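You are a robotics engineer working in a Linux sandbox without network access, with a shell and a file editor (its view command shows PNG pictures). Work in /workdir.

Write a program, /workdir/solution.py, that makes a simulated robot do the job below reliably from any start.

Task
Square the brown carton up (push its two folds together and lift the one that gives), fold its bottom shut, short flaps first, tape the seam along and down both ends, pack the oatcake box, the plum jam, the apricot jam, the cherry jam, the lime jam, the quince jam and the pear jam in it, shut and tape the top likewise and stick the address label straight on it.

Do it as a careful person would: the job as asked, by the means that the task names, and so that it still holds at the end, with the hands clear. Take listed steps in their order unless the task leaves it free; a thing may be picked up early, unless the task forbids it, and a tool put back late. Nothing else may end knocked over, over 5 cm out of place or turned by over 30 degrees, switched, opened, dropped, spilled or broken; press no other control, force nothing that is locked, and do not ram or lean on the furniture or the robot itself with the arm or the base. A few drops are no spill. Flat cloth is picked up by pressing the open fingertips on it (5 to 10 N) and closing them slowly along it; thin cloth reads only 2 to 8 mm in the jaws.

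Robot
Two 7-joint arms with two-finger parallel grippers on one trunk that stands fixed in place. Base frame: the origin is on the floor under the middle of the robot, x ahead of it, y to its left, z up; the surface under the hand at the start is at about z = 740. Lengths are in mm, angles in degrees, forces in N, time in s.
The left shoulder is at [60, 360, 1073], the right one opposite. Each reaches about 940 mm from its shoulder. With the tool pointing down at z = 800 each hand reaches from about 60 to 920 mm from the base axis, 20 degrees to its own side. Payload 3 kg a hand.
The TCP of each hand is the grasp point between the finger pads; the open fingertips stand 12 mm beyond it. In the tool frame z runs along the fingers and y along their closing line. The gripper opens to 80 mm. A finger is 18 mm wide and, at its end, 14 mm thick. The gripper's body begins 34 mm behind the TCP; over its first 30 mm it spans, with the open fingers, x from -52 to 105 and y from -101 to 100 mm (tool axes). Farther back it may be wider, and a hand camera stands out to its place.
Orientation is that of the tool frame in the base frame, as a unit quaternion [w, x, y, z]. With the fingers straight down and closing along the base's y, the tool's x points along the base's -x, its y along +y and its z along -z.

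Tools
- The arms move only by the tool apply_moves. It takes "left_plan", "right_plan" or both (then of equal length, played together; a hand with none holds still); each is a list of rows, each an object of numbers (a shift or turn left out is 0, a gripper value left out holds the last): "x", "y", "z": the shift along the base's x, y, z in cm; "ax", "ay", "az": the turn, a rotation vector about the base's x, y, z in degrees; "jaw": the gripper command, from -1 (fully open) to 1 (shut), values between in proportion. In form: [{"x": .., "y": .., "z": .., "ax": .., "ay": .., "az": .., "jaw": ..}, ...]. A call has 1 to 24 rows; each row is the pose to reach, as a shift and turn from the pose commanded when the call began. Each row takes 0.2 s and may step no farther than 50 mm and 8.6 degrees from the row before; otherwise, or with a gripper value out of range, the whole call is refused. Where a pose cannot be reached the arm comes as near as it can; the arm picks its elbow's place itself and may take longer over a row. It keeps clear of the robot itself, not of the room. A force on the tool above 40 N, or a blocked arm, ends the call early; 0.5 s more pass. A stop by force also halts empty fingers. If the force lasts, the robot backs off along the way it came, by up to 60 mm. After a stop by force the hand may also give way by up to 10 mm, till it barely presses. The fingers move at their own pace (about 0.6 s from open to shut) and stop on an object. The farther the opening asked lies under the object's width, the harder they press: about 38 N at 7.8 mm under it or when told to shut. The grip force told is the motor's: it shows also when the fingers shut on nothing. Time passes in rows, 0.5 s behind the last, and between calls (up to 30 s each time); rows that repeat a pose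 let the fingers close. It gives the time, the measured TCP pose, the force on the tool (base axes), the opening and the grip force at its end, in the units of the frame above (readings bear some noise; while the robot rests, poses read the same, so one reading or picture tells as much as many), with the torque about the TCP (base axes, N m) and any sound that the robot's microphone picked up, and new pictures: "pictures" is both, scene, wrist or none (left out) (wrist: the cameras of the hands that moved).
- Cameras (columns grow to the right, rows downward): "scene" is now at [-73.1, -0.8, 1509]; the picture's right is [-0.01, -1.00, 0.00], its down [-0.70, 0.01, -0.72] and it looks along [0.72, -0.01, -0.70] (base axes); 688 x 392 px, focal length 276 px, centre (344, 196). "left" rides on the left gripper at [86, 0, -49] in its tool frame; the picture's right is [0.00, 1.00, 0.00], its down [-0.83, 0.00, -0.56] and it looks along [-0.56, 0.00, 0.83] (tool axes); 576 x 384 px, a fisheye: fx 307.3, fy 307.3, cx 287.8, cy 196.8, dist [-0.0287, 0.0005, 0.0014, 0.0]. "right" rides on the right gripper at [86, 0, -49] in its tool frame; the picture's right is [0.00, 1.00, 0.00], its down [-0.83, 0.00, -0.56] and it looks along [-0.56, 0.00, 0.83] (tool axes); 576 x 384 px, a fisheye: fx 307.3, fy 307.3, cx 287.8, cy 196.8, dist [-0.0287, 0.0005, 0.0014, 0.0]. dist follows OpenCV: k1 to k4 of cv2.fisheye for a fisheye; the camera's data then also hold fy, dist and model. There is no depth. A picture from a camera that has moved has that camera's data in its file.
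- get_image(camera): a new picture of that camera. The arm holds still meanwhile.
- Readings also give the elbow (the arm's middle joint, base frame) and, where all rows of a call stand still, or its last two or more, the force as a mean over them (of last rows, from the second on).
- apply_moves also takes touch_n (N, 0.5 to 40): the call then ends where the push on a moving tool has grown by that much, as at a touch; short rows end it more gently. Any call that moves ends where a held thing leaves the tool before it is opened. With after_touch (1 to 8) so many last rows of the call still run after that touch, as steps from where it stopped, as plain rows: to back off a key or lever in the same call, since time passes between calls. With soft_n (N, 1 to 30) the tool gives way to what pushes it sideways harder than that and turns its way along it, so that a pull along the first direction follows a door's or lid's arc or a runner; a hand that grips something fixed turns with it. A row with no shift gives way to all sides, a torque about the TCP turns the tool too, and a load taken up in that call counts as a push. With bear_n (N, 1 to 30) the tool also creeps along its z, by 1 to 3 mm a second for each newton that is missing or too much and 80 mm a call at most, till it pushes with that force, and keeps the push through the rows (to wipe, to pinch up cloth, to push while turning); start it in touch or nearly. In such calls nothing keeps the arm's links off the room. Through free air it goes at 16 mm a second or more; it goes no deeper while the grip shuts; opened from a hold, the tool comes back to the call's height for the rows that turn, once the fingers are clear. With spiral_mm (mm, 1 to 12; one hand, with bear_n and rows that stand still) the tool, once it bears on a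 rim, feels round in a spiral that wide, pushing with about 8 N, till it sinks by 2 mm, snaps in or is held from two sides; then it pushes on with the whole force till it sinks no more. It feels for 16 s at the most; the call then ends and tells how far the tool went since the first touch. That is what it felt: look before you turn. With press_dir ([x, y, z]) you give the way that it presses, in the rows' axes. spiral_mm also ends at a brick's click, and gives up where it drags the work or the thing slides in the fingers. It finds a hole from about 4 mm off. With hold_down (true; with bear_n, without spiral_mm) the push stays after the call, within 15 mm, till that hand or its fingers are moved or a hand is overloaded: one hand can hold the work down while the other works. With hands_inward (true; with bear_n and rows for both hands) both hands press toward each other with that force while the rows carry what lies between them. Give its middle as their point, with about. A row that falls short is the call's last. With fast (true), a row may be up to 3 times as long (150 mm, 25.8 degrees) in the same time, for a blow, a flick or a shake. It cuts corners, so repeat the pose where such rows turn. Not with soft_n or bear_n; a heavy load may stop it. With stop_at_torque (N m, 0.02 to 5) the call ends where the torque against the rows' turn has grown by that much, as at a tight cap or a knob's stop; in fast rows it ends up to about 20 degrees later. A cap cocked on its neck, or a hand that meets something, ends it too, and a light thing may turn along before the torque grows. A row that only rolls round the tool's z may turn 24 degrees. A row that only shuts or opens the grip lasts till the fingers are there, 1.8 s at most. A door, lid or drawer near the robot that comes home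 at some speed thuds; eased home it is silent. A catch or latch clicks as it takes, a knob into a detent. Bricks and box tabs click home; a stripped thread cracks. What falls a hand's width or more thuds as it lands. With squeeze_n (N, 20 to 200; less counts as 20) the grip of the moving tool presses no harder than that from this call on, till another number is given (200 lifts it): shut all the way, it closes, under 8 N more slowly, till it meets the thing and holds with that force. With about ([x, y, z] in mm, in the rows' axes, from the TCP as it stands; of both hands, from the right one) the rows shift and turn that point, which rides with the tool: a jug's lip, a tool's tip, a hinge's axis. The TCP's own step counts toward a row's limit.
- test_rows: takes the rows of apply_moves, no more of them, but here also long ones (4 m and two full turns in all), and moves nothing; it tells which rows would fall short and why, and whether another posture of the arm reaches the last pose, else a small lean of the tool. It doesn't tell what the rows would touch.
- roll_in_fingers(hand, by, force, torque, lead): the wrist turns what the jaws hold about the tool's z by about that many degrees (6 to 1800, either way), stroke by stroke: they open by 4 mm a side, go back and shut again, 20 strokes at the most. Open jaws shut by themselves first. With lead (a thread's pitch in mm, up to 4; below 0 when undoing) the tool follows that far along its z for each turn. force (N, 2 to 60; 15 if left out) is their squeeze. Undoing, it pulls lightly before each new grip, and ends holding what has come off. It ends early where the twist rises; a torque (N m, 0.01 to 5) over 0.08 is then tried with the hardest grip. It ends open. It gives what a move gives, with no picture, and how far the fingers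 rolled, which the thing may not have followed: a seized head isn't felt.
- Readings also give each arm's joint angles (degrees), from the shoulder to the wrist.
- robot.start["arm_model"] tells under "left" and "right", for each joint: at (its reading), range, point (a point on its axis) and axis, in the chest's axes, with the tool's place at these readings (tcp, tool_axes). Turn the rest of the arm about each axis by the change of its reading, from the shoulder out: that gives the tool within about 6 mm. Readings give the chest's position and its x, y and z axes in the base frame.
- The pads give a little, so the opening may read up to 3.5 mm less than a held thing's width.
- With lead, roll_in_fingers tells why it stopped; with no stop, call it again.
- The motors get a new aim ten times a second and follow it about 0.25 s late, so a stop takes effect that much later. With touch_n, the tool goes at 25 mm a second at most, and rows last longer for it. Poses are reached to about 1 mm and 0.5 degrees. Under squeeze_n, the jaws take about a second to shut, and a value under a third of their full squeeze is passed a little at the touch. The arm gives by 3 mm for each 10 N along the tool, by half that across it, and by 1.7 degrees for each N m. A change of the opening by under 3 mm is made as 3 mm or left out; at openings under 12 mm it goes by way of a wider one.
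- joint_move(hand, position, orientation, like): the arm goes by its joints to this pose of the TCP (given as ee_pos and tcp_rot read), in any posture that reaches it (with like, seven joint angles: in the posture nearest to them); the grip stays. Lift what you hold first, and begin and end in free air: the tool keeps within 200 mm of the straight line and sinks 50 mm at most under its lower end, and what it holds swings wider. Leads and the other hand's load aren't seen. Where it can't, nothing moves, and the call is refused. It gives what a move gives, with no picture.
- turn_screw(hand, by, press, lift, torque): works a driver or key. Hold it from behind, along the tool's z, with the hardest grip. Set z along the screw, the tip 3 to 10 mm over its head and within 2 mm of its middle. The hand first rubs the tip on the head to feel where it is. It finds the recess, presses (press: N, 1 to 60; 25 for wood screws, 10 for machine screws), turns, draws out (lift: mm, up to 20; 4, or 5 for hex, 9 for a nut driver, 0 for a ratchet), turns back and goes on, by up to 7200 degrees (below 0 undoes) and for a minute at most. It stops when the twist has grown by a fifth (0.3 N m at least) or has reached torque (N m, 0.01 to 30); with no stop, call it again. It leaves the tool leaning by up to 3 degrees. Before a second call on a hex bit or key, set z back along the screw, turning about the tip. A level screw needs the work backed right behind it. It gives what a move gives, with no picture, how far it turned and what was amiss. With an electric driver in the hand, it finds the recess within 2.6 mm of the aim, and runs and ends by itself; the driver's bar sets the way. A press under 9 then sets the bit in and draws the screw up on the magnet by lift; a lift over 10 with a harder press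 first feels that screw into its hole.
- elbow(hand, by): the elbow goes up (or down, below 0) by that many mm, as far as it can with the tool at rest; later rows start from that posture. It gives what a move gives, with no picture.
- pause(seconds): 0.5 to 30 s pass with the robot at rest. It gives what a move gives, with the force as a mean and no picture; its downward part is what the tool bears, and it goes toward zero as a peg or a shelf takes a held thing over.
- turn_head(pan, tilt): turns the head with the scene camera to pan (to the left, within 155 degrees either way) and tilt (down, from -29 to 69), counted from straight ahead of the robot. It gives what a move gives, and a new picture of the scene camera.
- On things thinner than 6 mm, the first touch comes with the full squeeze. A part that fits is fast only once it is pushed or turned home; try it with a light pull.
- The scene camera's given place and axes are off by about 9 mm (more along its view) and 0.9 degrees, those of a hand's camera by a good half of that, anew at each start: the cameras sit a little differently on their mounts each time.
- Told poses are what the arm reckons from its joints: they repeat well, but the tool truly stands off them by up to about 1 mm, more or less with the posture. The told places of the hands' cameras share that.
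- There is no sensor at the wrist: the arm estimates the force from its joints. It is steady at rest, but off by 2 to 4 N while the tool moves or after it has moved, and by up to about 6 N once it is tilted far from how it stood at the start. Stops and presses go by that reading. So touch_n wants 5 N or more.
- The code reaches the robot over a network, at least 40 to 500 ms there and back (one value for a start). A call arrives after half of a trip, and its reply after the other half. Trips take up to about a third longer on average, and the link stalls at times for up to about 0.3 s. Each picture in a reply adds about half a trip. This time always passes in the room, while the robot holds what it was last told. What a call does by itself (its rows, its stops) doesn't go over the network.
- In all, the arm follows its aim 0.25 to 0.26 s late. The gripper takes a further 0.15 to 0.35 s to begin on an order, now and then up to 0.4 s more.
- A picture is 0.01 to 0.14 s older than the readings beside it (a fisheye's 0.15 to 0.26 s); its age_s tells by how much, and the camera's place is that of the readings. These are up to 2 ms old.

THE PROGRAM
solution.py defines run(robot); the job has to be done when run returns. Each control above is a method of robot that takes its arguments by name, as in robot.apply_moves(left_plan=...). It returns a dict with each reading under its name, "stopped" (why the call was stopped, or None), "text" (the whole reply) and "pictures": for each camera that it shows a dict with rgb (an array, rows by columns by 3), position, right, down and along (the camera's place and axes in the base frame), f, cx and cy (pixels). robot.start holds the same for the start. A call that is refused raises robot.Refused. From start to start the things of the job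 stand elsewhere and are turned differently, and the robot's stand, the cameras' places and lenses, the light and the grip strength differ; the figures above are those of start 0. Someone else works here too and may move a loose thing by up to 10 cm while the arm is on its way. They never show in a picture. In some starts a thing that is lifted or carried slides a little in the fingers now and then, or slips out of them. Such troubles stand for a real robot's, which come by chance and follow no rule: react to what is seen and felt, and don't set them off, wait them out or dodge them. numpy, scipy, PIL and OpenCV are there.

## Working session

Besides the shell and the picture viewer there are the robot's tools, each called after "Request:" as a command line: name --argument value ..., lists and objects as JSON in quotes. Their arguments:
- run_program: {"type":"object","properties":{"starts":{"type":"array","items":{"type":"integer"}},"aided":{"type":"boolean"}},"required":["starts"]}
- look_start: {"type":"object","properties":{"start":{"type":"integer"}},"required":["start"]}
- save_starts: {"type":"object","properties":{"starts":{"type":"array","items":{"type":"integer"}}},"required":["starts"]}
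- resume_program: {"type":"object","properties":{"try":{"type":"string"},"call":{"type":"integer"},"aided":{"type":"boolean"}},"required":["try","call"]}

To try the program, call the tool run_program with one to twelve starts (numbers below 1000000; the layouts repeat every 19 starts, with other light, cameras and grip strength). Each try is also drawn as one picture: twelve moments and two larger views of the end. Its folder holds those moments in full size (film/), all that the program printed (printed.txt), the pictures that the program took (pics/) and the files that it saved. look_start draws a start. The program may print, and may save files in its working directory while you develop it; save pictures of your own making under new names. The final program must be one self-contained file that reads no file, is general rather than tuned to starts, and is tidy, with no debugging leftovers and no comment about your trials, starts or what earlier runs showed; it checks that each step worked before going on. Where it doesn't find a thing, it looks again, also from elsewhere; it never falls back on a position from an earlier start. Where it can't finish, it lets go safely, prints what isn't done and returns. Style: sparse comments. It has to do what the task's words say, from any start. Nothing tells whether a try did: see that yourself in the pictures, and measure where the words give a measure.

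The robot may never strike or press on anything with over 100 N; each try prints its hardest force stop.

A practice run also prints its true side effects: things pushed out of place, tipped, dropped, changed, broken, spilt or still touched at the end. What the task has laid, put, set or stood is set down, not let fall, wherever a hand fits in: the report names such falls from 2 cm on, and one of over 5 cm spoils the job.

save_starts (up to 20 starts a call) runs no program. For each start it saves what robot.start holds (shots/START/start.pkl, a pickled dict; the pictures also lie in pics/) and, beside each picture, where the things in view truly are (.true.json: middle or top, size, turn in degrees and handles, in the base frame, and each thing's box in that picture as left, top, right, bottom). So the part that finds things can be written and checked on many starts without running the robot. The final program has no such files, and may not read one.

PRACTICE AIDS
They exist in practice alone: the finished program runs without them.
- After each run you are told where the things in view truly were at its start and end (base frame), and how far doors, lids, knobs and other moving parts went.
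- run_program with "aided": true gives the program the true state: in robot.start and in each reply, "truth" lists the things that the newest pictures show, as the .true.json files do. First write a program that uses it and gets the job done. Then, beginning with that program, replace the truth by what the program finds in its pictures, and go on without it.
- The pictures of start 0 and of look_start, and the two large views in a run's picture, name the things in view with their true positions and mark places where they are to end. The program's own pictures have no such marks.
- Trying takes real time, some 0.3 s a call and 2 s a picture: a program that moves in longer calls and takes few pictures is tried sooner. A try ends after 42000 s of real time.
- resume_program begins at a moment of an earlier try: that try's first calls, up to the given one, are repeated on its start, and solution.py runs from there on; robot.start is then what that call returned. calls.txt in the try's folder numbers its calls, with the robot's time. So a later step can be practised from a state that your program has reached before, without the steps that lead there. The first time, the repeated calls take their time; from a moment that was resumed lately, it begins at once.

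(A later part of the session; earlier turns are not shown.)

```bash
cd /workdir/src; cat p1_core.py p3_pilot.py
```

```text
"""Squares a flat carton, shuts and tapes its bottom, packs it, shuts and tapes its top, labels it."""
from collections import namedtuple
from contextlib import suppress
from copy import copy
from itertools import chain, product

import cv2
import numpy as np
from scipy.optimize import least_squares, linear_sum_assignment
from scipy.spatial.transform import Rotation

LEFT, RIGHT = 'left', 'right'
SIDES = {LEFT: 1, RIGHT: -1}
TABLE = 740.0


class Trouble(Exception):
    """A step did not work."""


class Stopped(Trouble):
    """A move ended early."""


class Slipped(Trouble):
    """What a hand held has left it."""


def require(condition, complaint):
    if not condition:
        raise Trouble(complaint)


# ---------------------------------------------------------------- geometry

def vec(*values):
    return np.array(values, float)


def norm(v):
    return float(np.linalg.norm(v))


def unit(v):
    return np.asarray(v, float) / norm(v)


def cos(degrees):
    return np.cos(np.radians(degrees))


def sin(degrees):
    return np.sin(np.radians(degrees))


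def bearing(v):
    return float(np.degrees(np.arctan2(v[1], v[0])))


def wrap(angle, period=360, about=0):
    return (angle - about + period / 2) % period - period / 2 + about


def turn(rotvec):
    return Rotation.from_rotvec(np.radians(rotvec)).as_matrix()


def rotvec(R):
    return np.degrees(Rotation.from_matrix(R).as_rotvec())


def Rx(angle):
    return turn(vec(angle, 0, 0))


def Ry(angle):
    return turn(vec(0, angle, 0))


def Rz(angle):
    return turn(vec(0, 0, angle))


def tool(z, x):
    """The orientation with the fingers along z and the hand's camera on the side of x."""
    z = unit(z)
    x = unit(vec(*x) - z * (z @ x))
    return np.c_[x, np.cross(z, x), z]


DOWN = tool((0, 0, -1), (-1, 0, 0))
UP = vec(0, 0, 1)


class Frame:
    """A place and a turn on the table; heights stay those of the base frame."""

    def __init__(self, x, y, yaw):
        self.x, self.y, self.yaw = float(x), float(y), float(yaw)
        self.origin, self.R = vec(x, y, 0), Rz(yaw)

    def at(self, *p):
        return self.origin + self.R @ vec(*p)

    def points(self, P):
        return self.origin + P @ self.R.T

    def local(self, P):
        return (P - self.origin) @ self.R

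    def pose(self, p, R, *more):
        return (self.at(*p), self.R @ R, *more)

    def moved(self, x, y, yaw=0):
        return Frame(*self.at(x, y, 0)[:2], self.yaw + yaw)

    def distance(self, other):
        return norm(self.origin - other.origin)


BASE = Frame(0, 0, 0)


# ---------------------------------------------------------------- arms

class Arm:
    """Kinematics of one arm, for many postures at once."""

    def __init__(self, model, chest):
        self.zero = vec(*model['at'])
        self.low, self.high = np.array(model['range']).T
        self.points = np.array(model['point']) + chest
        self.axes = np.array([unit(a) for a in model['axis']])
        self.tcp = vec(*model['tcp']) + chest
        self.R = Rotation.from_matrix(np.array(model['tool_axes']).T).as_matrix()

    def forward(self, q):
        R, t = np.tile(np.eye(3), (len(q), 1, 1)), np.zeros((len(q), 3))
        points, axes = [], []
        for point, axis, angle in zip(self.points, self.axes, (q - self.zero).T):
            points.append(R @ point + t)
            axes.append(R @ axis)
            R = R @ turn(angle[:, None] * axis)
            t = points[-1] - R @ point
        return R @ self.tcp + t, R @ self.R, np.stack(points, 1), np.stack(axes, 1)

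    def follow(self, q, p, R, rounds=3):
        """Goes to the poses by the least joint motion, as the robot does. Gives joints and miss."""
        for i in range(rounds + 1):
            tcp, now, points, axes = self.forward(q)
            error = np.c_[p - tcp, np.radians(rotvec(R @ now.transpose(0, 2, 1))) * 300]
            if i == rounds:
                return q, np.linalg.norm(error, axis=1)
            Jt = np.radians(np.concatenate([np.cross(axes, tcp[:, None] - points), axes * 300], 2))
            for _ in range(2):
                step = (Jt @ np.linalg.solve(Jt.transpose(0, 2, 1) @ Jt + .05 * np.eye(6), error[..., None]))[..., 0]
                Jt = Jt * ~((q <= self.low) & (step < 0) | (q >= self.high) & (step > 0))[..., None]
            step *= np.minimum(1, 15 / (abs(step).max(1, keepdims=True) + 1e-9))
            q = np.clip(q + step, self.low, self.high)

    def slack(self, q):
        """Degrees to the nearest joint limit. A stretched elbow counts as one,
        and nearly so does a wound-up shoulder with its axes in line, since it may then wind on."""
        wound = np.maximum(np.maximum(95 - abs(q[:, 0]), abs(q[:, 1]) - 8), 2)
        return np.min([np.minimum(q - self.low, self.high - q).min(1), q[:, 3] - 32, wound], 0)

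    def links(self, q):
        """Balls round elbow and wrist: their middles and radii."""
        tcp, R, P, X = self.forward(q)
        bend = P[:, 4] + 384 * X[:, 4] * np.sign(((P[:, 3] - P[:, 4]) * X[:, 4]).sum(1))[:, None]
        return (np.stack([P[:, 2], bend, P[:, 3] + 60 * X[:, 3], P[:, 3] - 60 * X[:, 3],
                          P[:, 4] + 65 * X[:, 5], P[:, 4] - 65 * X[:, 5], tcp - 240 * R[..., 2]], 1),
                vec(75, 75, 72, 72, 60, 60, 58))


YAW_MIDDLE = {LEFT: -53, RIGHT: 57}


def lean_and_yaw(hand, R):
    axis = np.cross(-UP, R[:, 2])
    lean = axis / max(norm(axis), 1e-9) * np.degrees(np.arctan2(norm(axis), -R[2, 2]))
    return vec(*lean[:2], wrap(bearing(-(turn(-lean) @ R)[:, 0]), about=YAW_MIDDLE[hand]))


def swing(hand, start, end):
    """Poses from start to end that turn the wrist the way its last joint can go."""
    a, b = lean_and_yaw(hand, start[1]), lean_and_yaw(hand, end[1])
    count = int(max(norm(end[0] - start[0]) / 44, norm(b - a) / 7)) + 1
    share = np.arange(1, count + 1)[:, None] / count
    v = a + (b - a) * share
    return list(zip(start[0] + (end[0] - start[0]) * share, turn(v * (1, 1, 0)) @ turn(v * UP) @ DOWN))


def subdivide(paths, step, degrees):
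    """Cuts paths of waypoints (position, orientation[, opening]) into short rows that run together."""
    rows, last = [], [path[0] for path in paths]
    for stops in list(zip(*paths))[1:]:
        goals = [(*w, *old[len(w):]) for w, old in zip(stops, last)]
        moves = [(w[0] - old[0], rotvec(w[1] @ old[1].T)) for w, old in zip(goals, last)]
        count = int(max(max(norm(d) / step, norm(r) / degrees) for d, r in moves)) + 1
        for share in np.arange(1, count + 1) / count:
            rows.append([(old[0] + d * share, turn(r * share) @ old[1], *w[2:])
                         for old, (d, r), w in zip(last, moves, goals)])
        last = goals
    return rows


class Bot:
    """Moves the hands through waypoints."""

    def __init__(self, robot):
        self.robot, self.state = robot, robot.start
        self.aim = {h: self.pose(h) for h in SIDES}
        self.opening = {h: self.width(h) for h in SIDES}

    def pose(self, hand):
        w, x, y, z = self.state[hand + '_tcp_rot']
        return vec(*self.state[hand + '_ee_pos']), Rotation.from_quat([x, y, z, w]).as_matrix()

    def joints(self, hand):
        return vec(*self.state[hand + '_joint angles'])

    def force(self, hand):
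        return vec(*self.state[hand + '_contact_force'])

    def width(self, hand):
        return self.state[hand + '_gripper_width']

    def squeeze(self, hand):
        return self.state[hand + '_finger_force']

    def play(self, paths, frame=BASE, step=40, degrees=7, rest=0, **options):
        """Plays a path for each hand, together, and rests some rows at the end."""
        count = max(map(len, paths.values()))
        rows = subdivide([[(*self.aim[h], self.opening[h])] + [frame.pose(*w) for w in (path + path[-1:] * count)[:count]]
                          for h, path in paths.items()], step, degrees)
        rows += rows[-1:] * rest
        for part in np.array_split(np.arange(len(rows)), -(-len(rows) // 24)):
            self.send(dict(zip(paths, zip(*(rows[i] for i in part)))), options)

    def send(self, rows, options):
        for h in rows:
            p0, R0 = self.aim[h]
            options = {**options, h + '_plan': [
                dict(zip(('x', 'y', 'z', 'ax', 'ay', 'az', 'jaw'),
                         map(float, (*(p - p0) / 10, *rotvec(R @ R0.T), np.clip(1 - w / 40, -1, 1)))))
                for p, R, w in rows[h]]}
        self.state = self.robot.apply_moves(**options)
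        short = 'out of reach' in self.state['text']
        for h in rows:
            self.aim[h] = self.pose(h) if self.state['stopped'] or short else rows[h][-1][:2]
            self.opening[h] = rows[h][-1][2]
        self.check_stop()
        if short and max(norm(self.pose(h)[0] - rows[h][-1][0]) for h in rows) > 8:
            raise Stopped('a pose is out of reach')

    def rest(self):
        """Lets the arms come to rest in free air. A stop leaves their aim unsure; now it is where they stand."""
        self.state = self.robot.pause(seconds=.5)
        self.aim = {h: self.pose(h) for h in SIDES}

    def check_stop(self):
        why = self.state['stopped']
        if why:
            raise Slipped('a thing slipped out of the fingers') if 'left the tool' in why else Stopped(why.split(';')[0])

    def shift(self, shifts, frame=BASE, **options):
        """Moves hands by one or more offsets from where they are aimed."""
        self.play({h: [(self.aim[h][0] + frame.R @ d, self.aim[h][1]) for d in np.atleast_2d(ds)]
                   for h, ds in shifts.items()}, **options)

    def grip(self, hand, opening, **options):
        self.play({hand: [(*self.aim[hand], opening)]}, rest=1, **options)
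        return self.width(hand)

    def feel(self, hand, places, newtons=7):
        """Goes slowly to one or more places, and tells whether a touch ended the move."""
        try:
            self.play({hand: [(p, self.aim[hand][1]) for p in np.atleast_2d(places)]}, step=5, touch_n=newtons)
        except Stopped:
            return True
        return False

    def press(self, hands, push, newtons, stiffness, reach):
        """Creeps along each hand's way till push() reads this force. Gives the distance gone."""
        gone = 0
        for _ in range(6):
            step = np.clip((newtons - push()) / stiffness, max(-4, -reach - gone), min(4, reach - gone))
            if abs(newtons - push()) < max(2, newtons / 7) or abs(step) < .2:
                break
            self.shift({h: way * step for h, way in hands.items()}, step=3, rest=2)
            gone += step
        return gone

    def reposture(self, hand, p, R, like):
        x, y, z, w = Rotation.from_matrix(R).as_quat()
        self.state = self.robot.joint_move(hand=hand, position=[float(v) for v in p], like=[float(v) for v in like],
                                           orientation=[float(v) for v in (w, x, y, z)])
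        self.aim[hand] = self.pose(hand)
        self.check_stop()


# ---------------------------------------------------------------- routes

BODY = np.array([(i * x, y, z) for x, half, z in ((20, 103, -35), (30, 96, -78), (24, 103, -112))
                 for i in (-1, 1) for y in np.linspace(-half, half, 7)]
                + [(x, y, z) for x, z in ((-52, -40), (45, -55), (73, -51), (101, -56), (108, -85), (-45, -160), (45, -160))
                   for y in (-24, 0, 24)] + [(-35, -72, -128), (-72, -35, -128), (-52, -52, -150)])
AMPLE = 20
EASY_POSTURE = vec(0, 0, 0, 125, 0, 60, 0)
Way = namedtuple('Way', 'margin plain top entry arc postures')


def hand_points(opening):
    fingers = [(x, side * (opening / 2 + t), z) for side in (-1, 1) for x in (-9, 9)
               for t, z in ((0, 12), (14, 12), (0, -12), (20, -12), (26, -30))]
    return np.r_[BODY, fingers]


def raised(waypoint, z):
    return (vec(*waypoint[0][:2], max(z, waypoint[0][2])), *waypoint[1:])


def densify(path):
    return [path[0]] + [row[0] for row in subdivide([path], 50, 10)]


class Pilot(Bot):
    """Finds ways through free air, and postures that keep the arms off the room."""

    def __init__(self, robot):
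        super().__init__(robot)
        chest = vec(*robot.start['chest position'])
        self.arms = {h: Arm(robot.start['arm_model'][h], chest) for h in SIDES}
        self.table, self.half_width = BASE, 600
        self.things = []
        self.load = {h: np.zeros((0, 3)) for h in SIDES}

    def gap(self, P, skip=None):
        """How far points are from the side walls and from all things but one."""
        return np.min([self.half_width + 15 - abs(self.table.local(P)[..., 1])]
                      + [thing.gap(P) for thing in self.things if thing is not skip], 0)

    def room(self, hand, p, R, opening=80, skip=None):
        """How far a hand and its load stay from walls and things at these poses."""
        P = p[..., None, :] + np.r_[hand_points(opening), self.load[hand]] @ R.swapaxes(-1, -2)
        return self.gap(P, skip).min(-1)

    def room_along(self, hand, path, **options):
        return self.room(hand, np.array([w[0] for w in path]), np.array([w[1] for w in path]), **options).min()

    def margin(self, hand, q):
        P, radii = self.arms[hand].links(q)
        gap = np.minimum(self.gap(P), P[..., 2] - TABLE) - radii
        trunk = np.hypot(P[..., 0], P[..., 1]).min(1) - 190
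        return np.minimum(np.minimum(gap.min(1), trunk), 3 * self.arms[hand].slack(q))

    def trace(self, hand, q, path):
        """Follows a path from many postures at once. Gives the last postures and the least margins."""
        least = np.inf
        for w in path:
            q, miss = self.arms[hand].follow(q, *w[:2])
            least = np.minimum(least, self.margin(hand, q) - 20 * np.maximum(miss - 1, 0))
        return q, least

    def postures(self, hand, p, R):
        arm = self.arms[hand]
        share = np.random.default_rng(0).uniform(.15, .85, (160, 7))
        q, miss = arm.follow(arm.low + (arm.high - arm.low) * share, p, R, rounds=25)
        return q[(miss < .5) & (self.margin(hand, q) > 0)]

    def apart(self, hand, p, R):
        """How far a hand and its load stay from the other arm at these poses."""
        other = LEFT if hand == RIGHT else RIGHT
        balls, radii = self.arms[other].links(self.joints(other)[None])
        tcp, axes = self.pose(other)
        balls, radii = np.r_[balls[0], tcp + BODY[::3] @ axes.T], np.r_[radii, [25] * len(BODY[::3])]
        P = p[..., None, :] + np.r_[BODY[::2], self.load[hand]] @ R.swapaxes(-1, -2)
        return (np.linalg.norm(P[..., None, :] - balls, axis=-1) - radii).min((-1, -2))

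    def flight(self, hand, start, goal, spare):
        """Poses from over start to over goal, as low as they pass all things with room to spare."""
        def lowest(start, goal):
            for z in min(start[0][2], goal[0][2]) + np.arange(0, 500, 20):
                poses = [raised(start, z)] + swing(hand, raised(start, z), raised(goal, z))
                P = np.array([p + np.r_[hand_points(80), self.load[hand]] @ R.T for p, R, *_ in poses])
                if min([P[..., 2].min() - JAR_TOP] + [thing.gap(P).min() for thing in self.things]) > spare:
                    break
            return poses[:-1] + [raised(goal, z)]

        return lowest(lowest(start, start)[0], lowest(goal, goal)[0])

    def plan(self, hand, path, like=None):
        """A way to a path's start, at some height over things."""
        ways = []
        for spare in 18, 70:
            ways.append(self.way_along(hand, self.flight(hand, self.aim[hand], path[0], spare), path, like))
            if ways[-1].margin > 12:
                break
        return max(ways, key=lambda way: way.margin)

    def way_along(self, hand, flight, path, like):
        """Goes straight if the arm can do the whole path after that,
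        else along an arc or by the joints into a better posture. Plain is the margin without the joints' move."""
        top, entry = flight[0], flight[-1]
        onward = densify([entry] + path)
        q, _ = self.trace(hand, self.joints(hand)[None], densify([self.aim[hand], top]))

        def judge(flight):
            there, margin = self.trace(hand, q, flight)
            after = self.trace(hand, there, onward)[1][0]
            return (min(margin[0], self.room_along(hand, flight) + 2), there,
                    after if like is None or norm(there - like) < 120 else min(after, 0))

        during, _, after = judge(flight)
        straight = Way(min(during, after), min(during, after), top, entry, [], [])
        Q = self.postures(hand, *entry[:2]) if straight.margin < AMPLE else []
        if not len(Q):
            return straight
        between = q + (Q - q) * np.linspace(0, 1, 15)[1:, None, None]
        margins = self.trace(hand, Q, onward)[1]
        for joints, middle in zip(between[:-1], sin(np.linspace(0, 180, 15)[1:])):
            p, R, _, _ = self.arms[hand].forward(joints)
            stray = middle * abs(Q - q)[:, :3].max(1) / 4
            margins = np.min([margins, self.margin(hand, joints) - stray, self.room(hand, p, R) - 5,
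                              self.apart(hand, p, R), p[:, 2] - min(top[0][2], entry[0][2]) + 75], 0)
        merit = (np.minimum(margins, 2 * AMPLE) - .25 * np.maximum(abs(Q[:, [0, 2]]) - 70, 0).sum(1)
                 - .08 * np.linalg.norm(Q - (q if like is None else like), axis=1))
        if like is not None:
            merit[np.linalg.norm(Q - like, axis=1) > 120] -= 100
        best = np.argsort(-merit)[:5]
        if margins[best[0]] < straight.margin + 3:
            return straight
        arc = densify([top] + list(zip(*self.arms[hand].forward(between[:, best[0]])[:2])))
        during, there, after = judge(arc)
        if during < 5 or norm(there - Q[best[0]]) > 120:
            return straight._replace(margin=margins[best[0]], postures=Q[best])
        return Way(margins[best[0]], after, top, entry, arc, Q[best] if after < min(AMPLE, margins[best[0]] - 5) else [])

    def travel(self, paths, frame=BASE, like=None, detour=False):
        """Brings each hand to the start of its path, in a posture that can do the rest."""
        paths = {h: [frame.pose(*w) for w in path] for h, path in paths.items()}
        for _ in range(3):
            ways = {h: self.set_out(h, path, like, detour) for h, path in paths.items()}
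            self.glide({h: way.top for h, way in ways.items() if not way.arc and not len(way.postures)})
            self.play({h: [(*w, *way.entry[2:]) for w in swing(h, self.aim[h], way.entry)] + paths[h][:1]
                       for h, way in ways.items()}, step=47, degrees=8)
            paths = {h: path for h, path in paths.items() if self.margin_along(h, path) < min(8, ways[h].margin - 8)}
            if not paths:
                return
        require(all(self.margin_along(h, path) > -8 for h, path in paths.items()), 'the arm takes no safe posture')

    def set_out(self, hand, path, like, detour):
        """Chooses a way, and changes the arm's posture if that asks for it."""
        way = self.plan(hand, path, like)
        if way.margin < 0 or not self.change_posture(hand, way):
            if not detour:
                self.draw_back(hand)
                way = self.plan(hand, path, like)
            require(way.margin > min(0, self.margin_along(hand, [])) - 5 and self.change_posture(hand, way),
                    'no safe way for the arm')
        return way

    def margin_along(self, hand, path):
        return self.trace(hand, self.joints(hand)[None], densify([self.aim[hand]] + path))[1][0]

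    def draw_back(self, hand):
        """Takes a hand up into free air, and unwinds its arm."""
        self.travel({hand: [(vec(560, SIDES[hand] * 300, 1080), DOWN)]}, detour=True)
        if norm(self.joints(hand) - EASY_POSTURE) > 90:
            with suppress(self.robot.Refused):
                self.reposture(hand, *self.aim[hand], EASY_POSTURE)

    def glide(self, goals):
        if any(norm(w[0] - self.aim[h][0]) > 3 for h, w in goals.items()):
            self.play({h: [w] for h, w in goals.items()})

    def change_posture(self, hand, way):
        """A long move by the joints may sink, so after an arc the hand first rises."""
        if way.arc:
            self.play({hand: way.arc})
        if not len(way.postures):
            return True
        far = way.arc and norm(self.joints(hand) - way.postures[0]) > 50
        goal = raised(way.entry, min(way.entry[0][2] + 80, 1100)) if far else way.entry
        self.play({hand: [goal if way.arc else way.top]})
        for like in way.postures:
            try:
                with suppress(self.robot.Refused):
                    self.reposture(hand, *goal[:2], like)
                    return True
            except Stopped:
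                return False
        return way.plain > 3

    def mind_elbow(self, hand, path, frame):
        """Raises the elbow if it would swing into the room along a path."""
        if self.margin_along(hand, [frame.pose(*w) for w in path]) < AMPLE:
            self.state = self.robot.elbow(hand=hand, by=80)
```

```bash
cd /workdir/src; cat p4_moves.py dbg.py go.sh mk.sh
```

```text
# ---------------------------------------------------------------- manoeuvres, in the carton's frame
# Its seam runs along y. A manoeuvre gives one hand's legs, each a list of waypoints.

LONG, SHORT, FLAP = 87, 122, 85              # hinges from the middle; a flap's length
RIM, HIGH_RIM = TABLE + 99, TABLE + 183      # the short flaps' hinges: top up, bottom up
LONG_RIM, LID = 4, 6                         # the long flaps' hinges and their top, over that


def lengthwise(side, lean):
    return Rx(-side * lean) @ DOWN


def crosswise(side, lean):
    return Rx(-side * lean) @ Rz(-side * 90) @ DOWN


def level(side, roll, dip):
    return Ry(-roll) @ tool((0, -side * cos(dip), -sin(dip)), (0, 0, 1))


def by_point(place, R, point, *opening):
    """The waypoint that brings a point of the tool to a place."""
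    return (vec(*place) - R @ point, R, *opening)


def offset(waypoint, *shift):
    return (waypoint[0] + shift, *waypoint[1:])


def on_flap(hinge, way, angle, reach, R, opening, finger=0):
    """A fingertip behind a flap that has folded by an angle toward a way."""
    along, behind = way * sin(angle) + UP * cos(angle), UP * sin(angle) - way * cos(angle)
    lead = np.clip(-8 * behind @ R, -1, 1)
    point = vec(9 * lead[0], finger * (opening / 2 + 7) + 7 * lead[1], 12)
    return by_point(hinge + along * reach + 2 * behind, R, point, opening)


def opening_legs(side, first, slide, sunk=10):
    """Pushes the two folds together and lifts the right one, from the angle at which the walls stand.
    On the way the hands slide the carton by (x, y, yaw)."""
    def left(angle, push):
        lean = np.interp(angle, (16, 30, 50, 80), (-8, 10, 10, 33))
        depth = np.interp(lean, (-8, 10), (6, 0))
        y = 205 - 110 * (1 - cos(angle)) + 3 * sin(angle) - push
        return by_point((0, y, TABLE + 1 + 18 * sin(max(lean, 10)) + depth * .8), crosswise(1, lean), (-9, 0, 12 - depth), 48)

    def right(angle, push):
        lean = np.interp(angle, (40, 88), (0, -40))
        depth = np.interp(angle, (0, 40, 50, 88), (7, 4, 8, 10))
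        y = -35 - 110 * (1 - cos(angle)) - 170 * cos(angle) - 4 * sin(angle) + push
        z = TABLE + np.interp(angle, (0, 5, 40, 50), (11, 5, -1, 3)) + 170 * sin(angle)
        return by_point((0, y, z), crosswise(-1, lean), (-9.5, 0, 12 - depth), 48)

    def at(angle, push=None):
        push = np.interp(angle, (8, 16, 40, 50), (14, 9, 5, 2)) if push is None else push
        return offset((left if side > 0 else right)(angle, push), 0, 25 * (1 - cos(first)), 0)

    def slid(waypoints, share=1):
        return [Frame(*vec(*slide) * share).pose(*w) for w in waypoints]

    def beyond(angle, y, z):
        return offset(top[-1], 0, 170 * (cos(102) - cos(angle)) + y, 170 * (sin(angle) - sin(102)) + z)

    beside = at(first, -14)
    top = [offset(at(88), 0, y * (side < 0), z * (side < 0)) for y, z in ((12, 0), (26, -2))]
    lift = [slid([at(a)], ramp(a, 30, 88))[0] for a in (5, 8, 12, 16, 22, 30, 40, 50, 60, 70, 80, 88) if a > first]
    if side > 0:
        clear = [offset(top[-1], 0, y, z) for y, z in ((45, 4), (90, 60), (90, 150))]
        rest = clear, clear[-1:], clear[-1:], clear[-1:]
    else:
        rest = (top[-1:], [beyond(a, 0, -sunk - 8 * ramp(a, 102, 120)) for a in range(105, 121, 5)],
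                [beyond(a, 0, -sunk - 8) for a in range(125, 141, 5)],
                [beyond(a, -14, 4) for a in range(130, 94, -5)] + [beyond(95, -74, 64)])
    return ([offset(beside, 0, 0, 110), offset(beside, 0, 0, 50)], [offset(beside, 0, 0, 20), beside, at(first)],
            lift + slid(top), *map(slid, rest))


def clasp(side, frame, z, roll, dip, half=115):
    """A hand's fingertips on the carton's end wall."""
    edge = 9 * np.sign(dip)
    return frame.pose(*by_point(vec(0, side * half, z) + Ry(-roll) @ vec(0, 0, edge), level(side, roll, dip), (edge, 0, 12), 72))


def tumbling_legs(side, start, goal, low, high, rolls, dips, carry):
    """Clasps the carton by its ends, turns it about its length and sets it down at the goal."""
    def at(share, z, half=115):
        frame = Frame(*(start.origin + (goal.origin - start.origin) * share)[:2], start.yaw + (goal.yaw - start.yaw) * share)
        return clasp(side, frame, z, np.interp(share, (0, 1), rolls), np.interp(share, np.linspace(0, 1, len(dips)), dips), half)

    return ([at(0, low + 150, 155), at(0, low + 80, 152)], [at(0, low + 20, 150), at(0, low, 140)],
            [at(0, low, 128), at(0, low, 118)],
            [at(share, carry) for share in np.linspace(0, 1, 13)] + [at(1, high + 8)], [at(1, high), at(1, high, 132)],
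            [at(1, high + 20, 150), at(1, high + 150, 158)])


def crease_short_legs(side, rim, first):
    """Folds a short flap in and past level, from the angle at which it stands."""
    R, hinge, way = lengthwise(side, 12), vec(10, side * SHORT, rim), vec(0, -side, 0)
    fold = [on_flap(hinge, way, a, np.interp(a, (0, 45, 90, 135), (58, 52, 36, 28)), R, 80, -side) for a in range(0, 106, 7)]
    lead = [offset(fold[0], 0, side * (FLAP * sin(-a) + min(5, -a / 4)), FLAP * (cos(a) - 1)) for a in np.arange(first, 0, 8)]
    start = (lead + fold)[0]
    return ([offset(start, 0, side * 30, 130), offset(start, 0, side * 15, 0)], lead + fold,
            fold[-2:-9:-2] + [offset(fold[-8], 0, side * 40, 110)])


def tuck_legs(side, rim):
    """One finger keeps a short flap down while the other draws a long flap over it."""
    end = -side

    def at(y, z, roll, opening):
        R = level(side, end * roll, 20)
        point = (-9, -end * np.sign(R[0, 1]) * (opening / 2 + 14), 12)
        return by_point((end * 29, side * y, rim + z), R, point, opening)

    def astride(angle):
        reach, roll = 58 - .22 * angle, angle
        for _ in range(4):
            out = 2 + 11.5 * abs(sin(angle - roll))
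            d = vec(LONG - 29 - reach * sin(angle) + out * cos(angle), 8 + reach * cos(angle) + out * sin(angle))
            span = np.sqrt(d @ d - 11.5 ** 2)
            roll = bearing(d) - bearing((span, 11.5))
        return at(95, -10, roll, span - 14)

    pinch = [at(95, -10, roll, 80) for roll in (18, 22, 26, 30, 34)]
    for angle in (0, 5, 10, 15, 20, 25, 30, 35, 40, 46, 52, 58, 64, 70, 76):
        pinch += [(*pinch[-1][:2], astride(angle)[2]), astride(angle)]
    ease = [offset(w, 0, 0, 1.5 * i) for i, w in enumerate(pinch[-6:-19:-2], 1)]
    return ([at(165, 170, 15, 80), at(160, 32, 15, 80)],
            [at(140, 32, 15, 80), at(97, 30, 15, 80), at(96, 0, 15, 80), at(95, -10, 15, 80)], pinch, ease,
            [offset(ease[-1], 0, 0, 17), offset(ease[-1], 0, side * 45, 22)], [offset(ease[-1], 0, side * 70, 120)])


def crease_long_legs(side, rim):
    end = -side
    R, hinge = crosswise(side, 28), vec(end * LONG, side * 6, rim + LONG_RIM)
    fold = [on_flap(hinge, vec(-end, 0, 0), a, 62, R, 50, -end * np.sign(R[0, 1])) for a in range(5, 91, 5)]
    return ([offset(fold[0], 0, side * 90, 80), offset(fold[0], end * 4, side * 20, 45), offset(fold[0], end * 4, 0, 0)],
            fold, [offset(fold[-1], end * 8, 0, 22), offset(fold[-1], end * 28, 0, 50)],
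            [offset(fold[-1], end * 30, side * 20, 80), offset(fold[-1], end * 30, side * 150, 130)])


def hold_legs(side, rim):
    """Both fingers of one hand press the long flaps shut. Then it lets the tape gun pass,
    and steadies the carton on the taped end."""
    top = rim + LID

    def at(angle):
        x, z = LONG - 67 * sin(angle) + 2 * cos(angle), 67 * cos(angle) + 2 * sin(angle)
        return by_point((0, side * 70, rim + LONG_RIM + z), crosswise(side, 28), (9, 0, 12), min(80, 2 * x))

    shut, R = [at(a) for a in range(45, 91, 5)], crosswise(side, 2)
    stay, over = by_point((0, -side * 45, top), R, (9, 0, 12)), (vec(-35, side * 45, top + 290), R)
    aside = (vec(-45, side * 410, top + 300), R)
    return ([offset(shut[0], 0, 0, 60), offset(shut[0], 0, 0, 8)], shut + [offset(shut[-1], 0, 0, -d) for d in (2, 4)],
            [offset(shut[-1], 0, 0, 8)],
            [(*offset(shut[-1], 0, side * 30, 48)[:2], 80), (vec(-15, side * 270, top + 150), crosswise(side, 20)), aside],
            [over, offset(stay, -20, side * 15, 175)], [offset(stay, 0, 0, 20)], [offset(stay, 0, 0, -4)],
            [offset(stay, -10, side * 8, 120), over], [offset(aside, 0, side * 30, 20)])


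def spread_short_legs(side):
    R, hinge = crosswise(side, 8), vec(0, side * SHORT, RIM + 2)
    fold = [on_flap(hinge, vec(0, side, 0), a, np.interp(a, (0, 30, 90), (68, 66, 62)), R, 60) for a in np.linspace(0, 115, 18)]
    return ([offset(fold[0], 0, -side * 12, 110), offset(fold[0], 0, -side * 12, 0)], fold,
            fold[15:6:-2] + [offset(fold[7], 0, 0, 90)])


def spread_long_legs(side):
    R, hinge = Ry(-10 * (side > 0)) @ crosswise(side, 28), vec(side * LONG, side * 14, RIM + 6)
    fold = [on_flap(hinge, vec(side, 0, 0), a, 68, R, 30, side * np.sign(R[0, 1])) for a in range(0, 46, 5)]
    return ([offset(fold[0], -side * 10, side * 120, 110), offset(fold[0], -side * 10, side * 30, 80),
             offset(fold[0], -side * 10, 0, 0)], fold,
            fold[6::-3] + [offset(fold[0], 0, side * 30, 80), offset(fold[0], 0, side * 160, 130)])


LABEL_HOLD = tool((1, 0, -1), (0, 1, 0))


def peeling_legs():
    """In the label's frame: scoops up its free end and, once the fingers have shut, peels it off its stand."""
    legs = [(-95, 90), (-85, 30)], [(-85, 8), (-55, 6), (-46, 12), (-40, 20)], [(-50, 30)], [(-80, 150)]
    return [[(vec(x, 0, LABEL_TOP + z), LABEL_HOLD) for x, z in leg] for leg in legs]


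def labelling_legs(side):
    """Sets the hanging label's edge on the far flap, lays it down and draws the opened fingers off."""
    legs = [(3, 150), (3, 110)], [(3, 92), (10, 80), (26, 55), (37, 34), (39, 28)], [(48, 24), (76, 24)], [(102, 90)]
    return [[(vec(44, y, RIM + LID + z), Rz(-90) @ LABEL_HOLD, opening) for y, z in leg]
            for leg, opening in zip(legs, (0, 0, 12, 12))]


def pinning_legs(side):
    """Holds the label down while the other hand comes off its glue."""
    legs = [(170, 130)], [(34, 14)], [(34, -5)], [(34, 14), (170, 130)]
    return [[by_point((44, side * y, RIM + LID + z), crosswise(side, 28), (9, 0, 12), 30) for y, z in leg] for leg in legs]


ROLLER = vec(183, -31, 0)
GUN_UPRIGHT = tool((1, 0, 0), (0, 0, 1)) @ DOWN.T
GUN_HOLD = Ry(7) @ DOWN
GUN_HANGS = vec(570, -20, 1220), GUN_UPRIGHT @ GUN_HOLD


def trimming_legs(side):
    """The tape gun sags in the fingers as it is lifted. The other hand pushes its head back till it hangs plumb."""
    legs = [(140, 190), (140, 30)], [(40, 30)], [(64, 30), (64, 220)]
    return [[(GUN_HANGS[0] + (x, side * y, -135), level(side, 0, 12), 0) for x, y in leg] for leg in legs]


def taping_legs(top, first, last, short=0):
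    """Rolls tape up the right wall, along the seam and down the left wall, and cuts it.
    The gun leans along each push, since the fingers bear little twist. A far lean is for a weak grip,
    which gives way, so the roller then keeps moving into the wall."""
    def at(y, z, lean):
        G = Rx(lean) @ GUN_UPRIGHT
        return vec(0, y, top + z) + G @ (vec(short, 0, 0) - ROLLER), G @ GUN_HOLD

    give = ramp(first, 36, 50)
    low = 6 * give - 55
    legs = ([(-165, 100, 8), (-165, 70, 18)], [(-165, low, first)], [(-142, low, first), (-130 - 2 * give, low, first)],
            [(3 * give - 130, -30, first), (5 * give - 130, 9 * give - 6, first), (-133, 7, first - 6), (-133, 12, 28),
             (-127, 15, 24), (-114, 15, 24), (-108, 12, 20), (-106, 12, 10)],
            [(-22, 12, 8)], [(30, 12.3, -20), (116, 12.3, -35), (118, 11.5, -66)],
            [(y, z, last) for y, z in ((124, 11), (129, 11), (136, 9), (141, 3), (142, -8), (137, -11), (131, -17))],
            [(129, -24, last), (129 - 4 * ramp(last, -66, -75), -57, last)],
            [(130, -57, -36), (170, -57, -45)], [(170, 100, -30), (-120, 120, -10)])
    return [[at(*w) for w in leg] for leg in legs]


# ---- development only
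import json, sys, time, pickle, traceback, os
np.set_printoptions(precision=1,suppress=True,linewidth=220)
class Spy:
    def __init__(s,r,n=0): s.r=r; s.start=r.start; s.Refused=r.Refused; s.n=n; s.tag=''; s.truth={}; s.T={}; s.log=open('log.jsonl','w')
    def say(s,*a):
        s.log.write(json.dumps(dict(call='say',n=s.n,tag=s.tag,text=' '.join(map(str,a))))+'\n'); s.log.flush()
    def __getattr__(s,name):
        f=getattr(s.r,name)
        def call(**k):
            try: out=f(**k)
            except s.Refused as e: s.say('REFUSED',name,e); raise
            s.n+=1
            rec={a:v for a,v in out.items() if a not in('pictures','text')}; rec.update(n=s.n,call=name,tag=s.tag)
            fr=[x for x in traceback.extract_stack()[:-1] if x.filename.endswith('solution.py')]
            rec['where']='>'.join(f'{x.name}:{x.lineno}' for x in fr if x.name not in('run','<lambda>','send','<module>','<listcomp>','drive'))
            note=' / '.join(l for l in out['text'].split('\n') if l.strip() and not l.startswith(('time_s','left_','right_','chest','head','truth','stops so far','picture')) and 'joints allow' not in l)
            rec['note']=note
            if name=='get_image':
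                s.truth[k['camera']]={t['name']:t for t in out.get('truth') or []}; s.T.update(s.truth[k['camera']]); p=out['pictures'][k['camera']]
                rec['camera']=k['camera']; rec['pic']={a:v for a,v in p.items() if a!='rgb'}
                rec['file']=f"p{s.n:03d}_{k['camera']}.png"; cv2.imwrite(rec['file'],np.asarray(p['rgb'])[...,::-1]); rec['note']=''
            else: rec.pop('truth',None)
            s.log.write(json.dumps(rec,default=lambda a:np.asarray(a).tolist())+'\n'); s.log.flush()
            return out
        return call
def oracle(T,shape,angles,old):
    C={k[13:]:v for k,v in T.items() if k.startswith('brown carton')}
    ang=[C[k]['now'] if 'back' not in k else 180-C[k]['now'] for k in ('left wall','right wall','back wall') if k in C]
    W={k:vec(*C[k]['centre']) for k in ('left wall','right wall') if k in C}
    if len(W)==2: c=(W['left wall']+W['right wall'])/2; f=Frame(*c[:2],bearing(W['left wall']-W['right wall'])-90)
    else:
        k=next(iter(W)); ax=[C[n]['axis'] for n in C if n.endswith('flap') and n.startswith(('left','right'))]
        yaw=wrap(bearing(ax[0]),180) if ax else old.yaw
        f=Frame(*W[k][:2],yaw).moved(0,-122 if k[0]=='l' else 122)
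    if shape is lying: return f,ang[:1],ang[:1]
    part=' bottom flap' if shape is BOTTOM_UP else ' top flap'
    names=('left','right')+(('back','front') if shape is BOTTOM_UP else ('front','back'))
    return f,[C[n+part]['now'] if n+part in C else a for n,a in zip(names,angles)],ang[:1]
ORACLE=False
def trueframe(T,thing):
    n={'label':'address label','tape gun':'blue tape gun','flat carton':'brown carton'}.get(thing.name,thing.name)
    if n not in T: return None
    t=T[n]
    if thing.kind is LABEL: return Frame(*t['centre'][:2],t['yaw']+90)
    if thing.kind is GUN: return Frame(*t['handles'][0][:2],t['yaw']).moved(50,0)
    if thing.kind is FLAT: return Frame(*t['centre'][:2],t['yaw']+90).moved(0,-85)
    return Frame(*t['centre'][:2],t['yaw'])
class DevJob(Job):
    def steps(s):
        a=Job.steps(s); return a[:1]+(('making room',lambda:s.make_room(s.squaring_zone(0,s.best_slide(0)))),)+a[1:]
    def refind(s,thing,views,*a,**k):
        old=thing.frame; ok=Job.refind(s,thing,views,*a,**k); t=trueframe(s.robot.T,thing); f=thing.frame
        e=None if t is None else vec(*t.local(f.origin)[:2],0 if thing.kind is JAR else wrap(f.yaw-t.yaw,180))
        s.robot.say('REFIND' if not ok or f.distance(old)>5 or e is not None and abs(e).max()>2.5 else 'refind',thing.name,ok,'LYING'*(thing.kind is FALLEN_BOX),'moved',round(f.distance(old),1),'err',e); return ok
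    def find_fallen(s,jar,views):
        ok=Job.find_fallen(s,jar,views); t=s.robot.T.get(jar.name); f=jar.frame
        s.robot.say('FALLEN',jar.name,ok,(round(f.x),round(f.y),round(f.yaw)),'true',t and t['centre'],'scores',[round(x[0],2) for x in FALLEN_JAR.search(views,f,200,200,2)]); return ok
    def fit_carton(s,shape,angles,choices=()):
        r=s.robot; T={}
        for h in SIDES: T.update(r.truth.get(h,{}))
        try: tr=oracle(T,shape,angles,s.carton.frame) if T else None
        except Exception: tr=None
        got=Job.fit_carton(s,shape,angles,choices)
        d=lambda f:(round(f.x,1),round(f.y,1),round(f.yaw,1))
        r.say('CARTON',{lying:'lying',TOP_UP:'top',BOTTOM_UP:'bottom'}[shape],2,'guess',d(s.carton.frame),[round(a) for a in angles],'got',d(got[0]),[round(a) for a in got[1]],round(float(got[2]),2),*(('true',d(tr[0]),[round(a) for a in tr[1]],tr[2]) if tr else ()))
        return got
def freeze(job):
    K={JAR:'JAR',BOX:'BOX',FALLEN_BOX:'FALLEN_BOX',FALLEN_JAR:'FALLEN_JAR',LABEL:'LABEL',GUN:'GUN',FLAT:'FLAT'}
    class P(pickle.Pickler):
        def persistent_id(s,o):
            if isinstance(o,Kind): return K[o]
            if o is job.robot: return 'robot'
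            if isinstance(o,type) and o.__name__ in globals() and globals()[o.__name__] is o and o.__module__!='numpy' and not o.__module__.startswith('scipy'): return o.__name__
    import io; f=io.BytesIO(); st=job.bot.state; job.bot.state=None; job.views=[]; P(f).dump(job); job.bot.state=st; return f.getvalue()
def thaw(data,robot):
    class U(pickle.Unpickler):
        def persistent_load(s,k): return robot if k=='robot' else globals()[k]
    import io; job=U(io.BytesIO(data)).load(); job.bot.state=robot.start; return job
def drive(robot,first=0,last=99,state=None,n=0):
    r=Spy(robot,n); job=DevJob(r) if state is None else thaw(state,r); t0=time.time()
    for i,(name,step) in enumerate(job.steps()):
        if not first<=i<=last: continue
        r.tag=name; r.say('STEP',i,name,'wall',round(time.time()-t0))
        if i: open(f'state{i}_{r.n}.pkl','wb').write(freeze(job))
        try: step()
        except Exception as e:
            w='>'.join(f'{x.name}:{x.lineno}' for x in traceback.extract_tb(e.__traceback__)[1:])
            print('FAIL',i,name,r.n,w,repr(e)[:300]); r.say('FAIL',w,repr(e)); 
            for h in SIDES: r.get_image(camera=h)
            return job
        if i==0: r.say('THINGS',[(t.name[:5],round(t.frame.x),round(t.frame.y),round(t.frame.yaw)) for t in job.bot.things],'table',round(job.bot.table.x),round(job.bot.table.y),round(job.bot.table.yaw,1),job.bot.half_width)
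    open(f'state{i+1 if last==99 else last+1}_{r.n}.pkl','wb').write(freeze(job))
    print('done',r.n,round(time.time()-t0)); return job
_travel=Pilot.travel
def travel(s,paths,frame=BASE,*a,**k):
    _travel(s,paths,frame,*a,**k)
    for h,p in paths.items():
        m=s.margin_along(h,[frame.pose(*w) for w in p])
        if m<10 and hasattr(s.robot,'say'): s.robot.say('MARGIN',h,round(m),'>'.join(x.name for x in traceback.extract_stack()[-4:-1]))
Pilot.travel=travel
#!/bin/bash
# go.sh ORACLE first last [run]   builds the dev solution; with a run, embeds that run's state for the first step
cd /workdir/src
python3 - "$@" <<'P' > /tmp/x_run.py
import sys,glob,base64
o,first,last=sys.argv[1:4]; print('ORACLE =',bool(int(o)))
if len(sys.argv)>4:
    f=glob.glob(f'/workdir/runs/{sys.argv[4]}/state{first}_*.pkl')[0]; n=int(f[:-4].split('_')[-1]); print('resume at call',n,file=sys.stderr)
    print(f'import base64\ndef run(robot): drive(robot,{first},{last},base64.b64decode({base64.b64encode(open(f,"rb").read())!r}),{n})')
else: print(f'def run(robot): drive(robot,{first},{last})')
P
./mk.sh dbg.py $EXTRA /tmp/x_run.py
#!/bin/bash
cd /workdir/src; cat p[0-9]_*.py "$@" > /workdir/solution.py; python3 -m py_compile /workdir/solution.py
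```

```bash
cd /workdir/src; ./go.sh 0 0 99; cd ../dev; time OMP_NUM_THREADS=1 python3 fake.py 2>&1 | tail -40
```

```text
0: t=1109 calls=403 jm=8 moved=6 
1: t=1086 calls=395 jm=6 moved=6 near oatcake box 3 left square:493>open_out:503>make_room:390>stand_aside:382>pick:221>take:229
2: t=1139 calls=421 jm=9 moved=8 
3: t=1089 calls=396 jm=6 moved=6 
4: t=1114 calls=406 jm=9 moved=6 
5: t=15 calls=5 jm=1 moved=0 FAIL looking round survey:17>travel:47 no safe way for the arm
      left plan 33 from [ 367.2  512.1 1040. ] q [-42.3 -34.2  12.  155.   16.   62.6  60.6] entry [ 367.2  512.1 1040. ] room 303 n=44 best 56 [-32.6 -33.6   2.6 155.3  10.3  61.4  65.4] ((56, 'slack3'), 0, 0) of 2 miss 0
      right plan -1434 from [ 560. -300. 1080.] q [ 19.7  -8.  -12.4 126.3  -2.   61.6   8.3] entry [ 683.8  206.6 1040. ] room 42 n=0
6: t=1078 calls=395 jm=6 moved=6 
7: t=1149 calls=420 jm=6 moved=8 
8: t=1189 calls=435 jm=17 moved=7 CHOOSE oatcake box room-11 stretch664 left plan 28 from [ 656.9  222.4 1033.8] q [ -5.3  13.6  15.8 107.5  12.   59.9 -96.1] entry [715. 450. 842.] room 26 n=61 best 95 [ -36.4   42.1   32.2  100.   -29.5   46.6 -176.2] ((95, 'wall'), 2, 0) of 4 miss 0
    CHOOSE oatcake box room-11 stretch664 left plan 28 from [ 656.9  222.4 1033.8] q [ -5.3  13.6  15.8 107.5  12.   59.9 -96.1] entry [715. 450. 842.] room 26 n=113 best 142 [ -3.4  36.6  -4.9 101.3   4.3  42.3 -16.5] ((142, 'apricot jam4'), 2, 0) of 4 miss 0
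9: t=1114 calls=404 jm=9 moved=6 
10: t=1124 calls=404 jm=8 moved=6 
11: t=1215 calls=449 jm=10 moved=9 
12: t=1121 calls=407 jm=10 moved=6 
13: t=1146 calls=421 jm=10 moved=7 
14: t=1081 calls=397 jm=8 moved=6 
15: t=1174 calls=432 jm=13 moved=8 
16: t=1097 calls=396 jm=5 moved=6 
17: t=1084 calls=395 jm=6 moved=6 
18: t=1157 calls=423 jm=12 moved=7 
real	4m34.821s
user	8m46.977s
sys	0m0.752s
```

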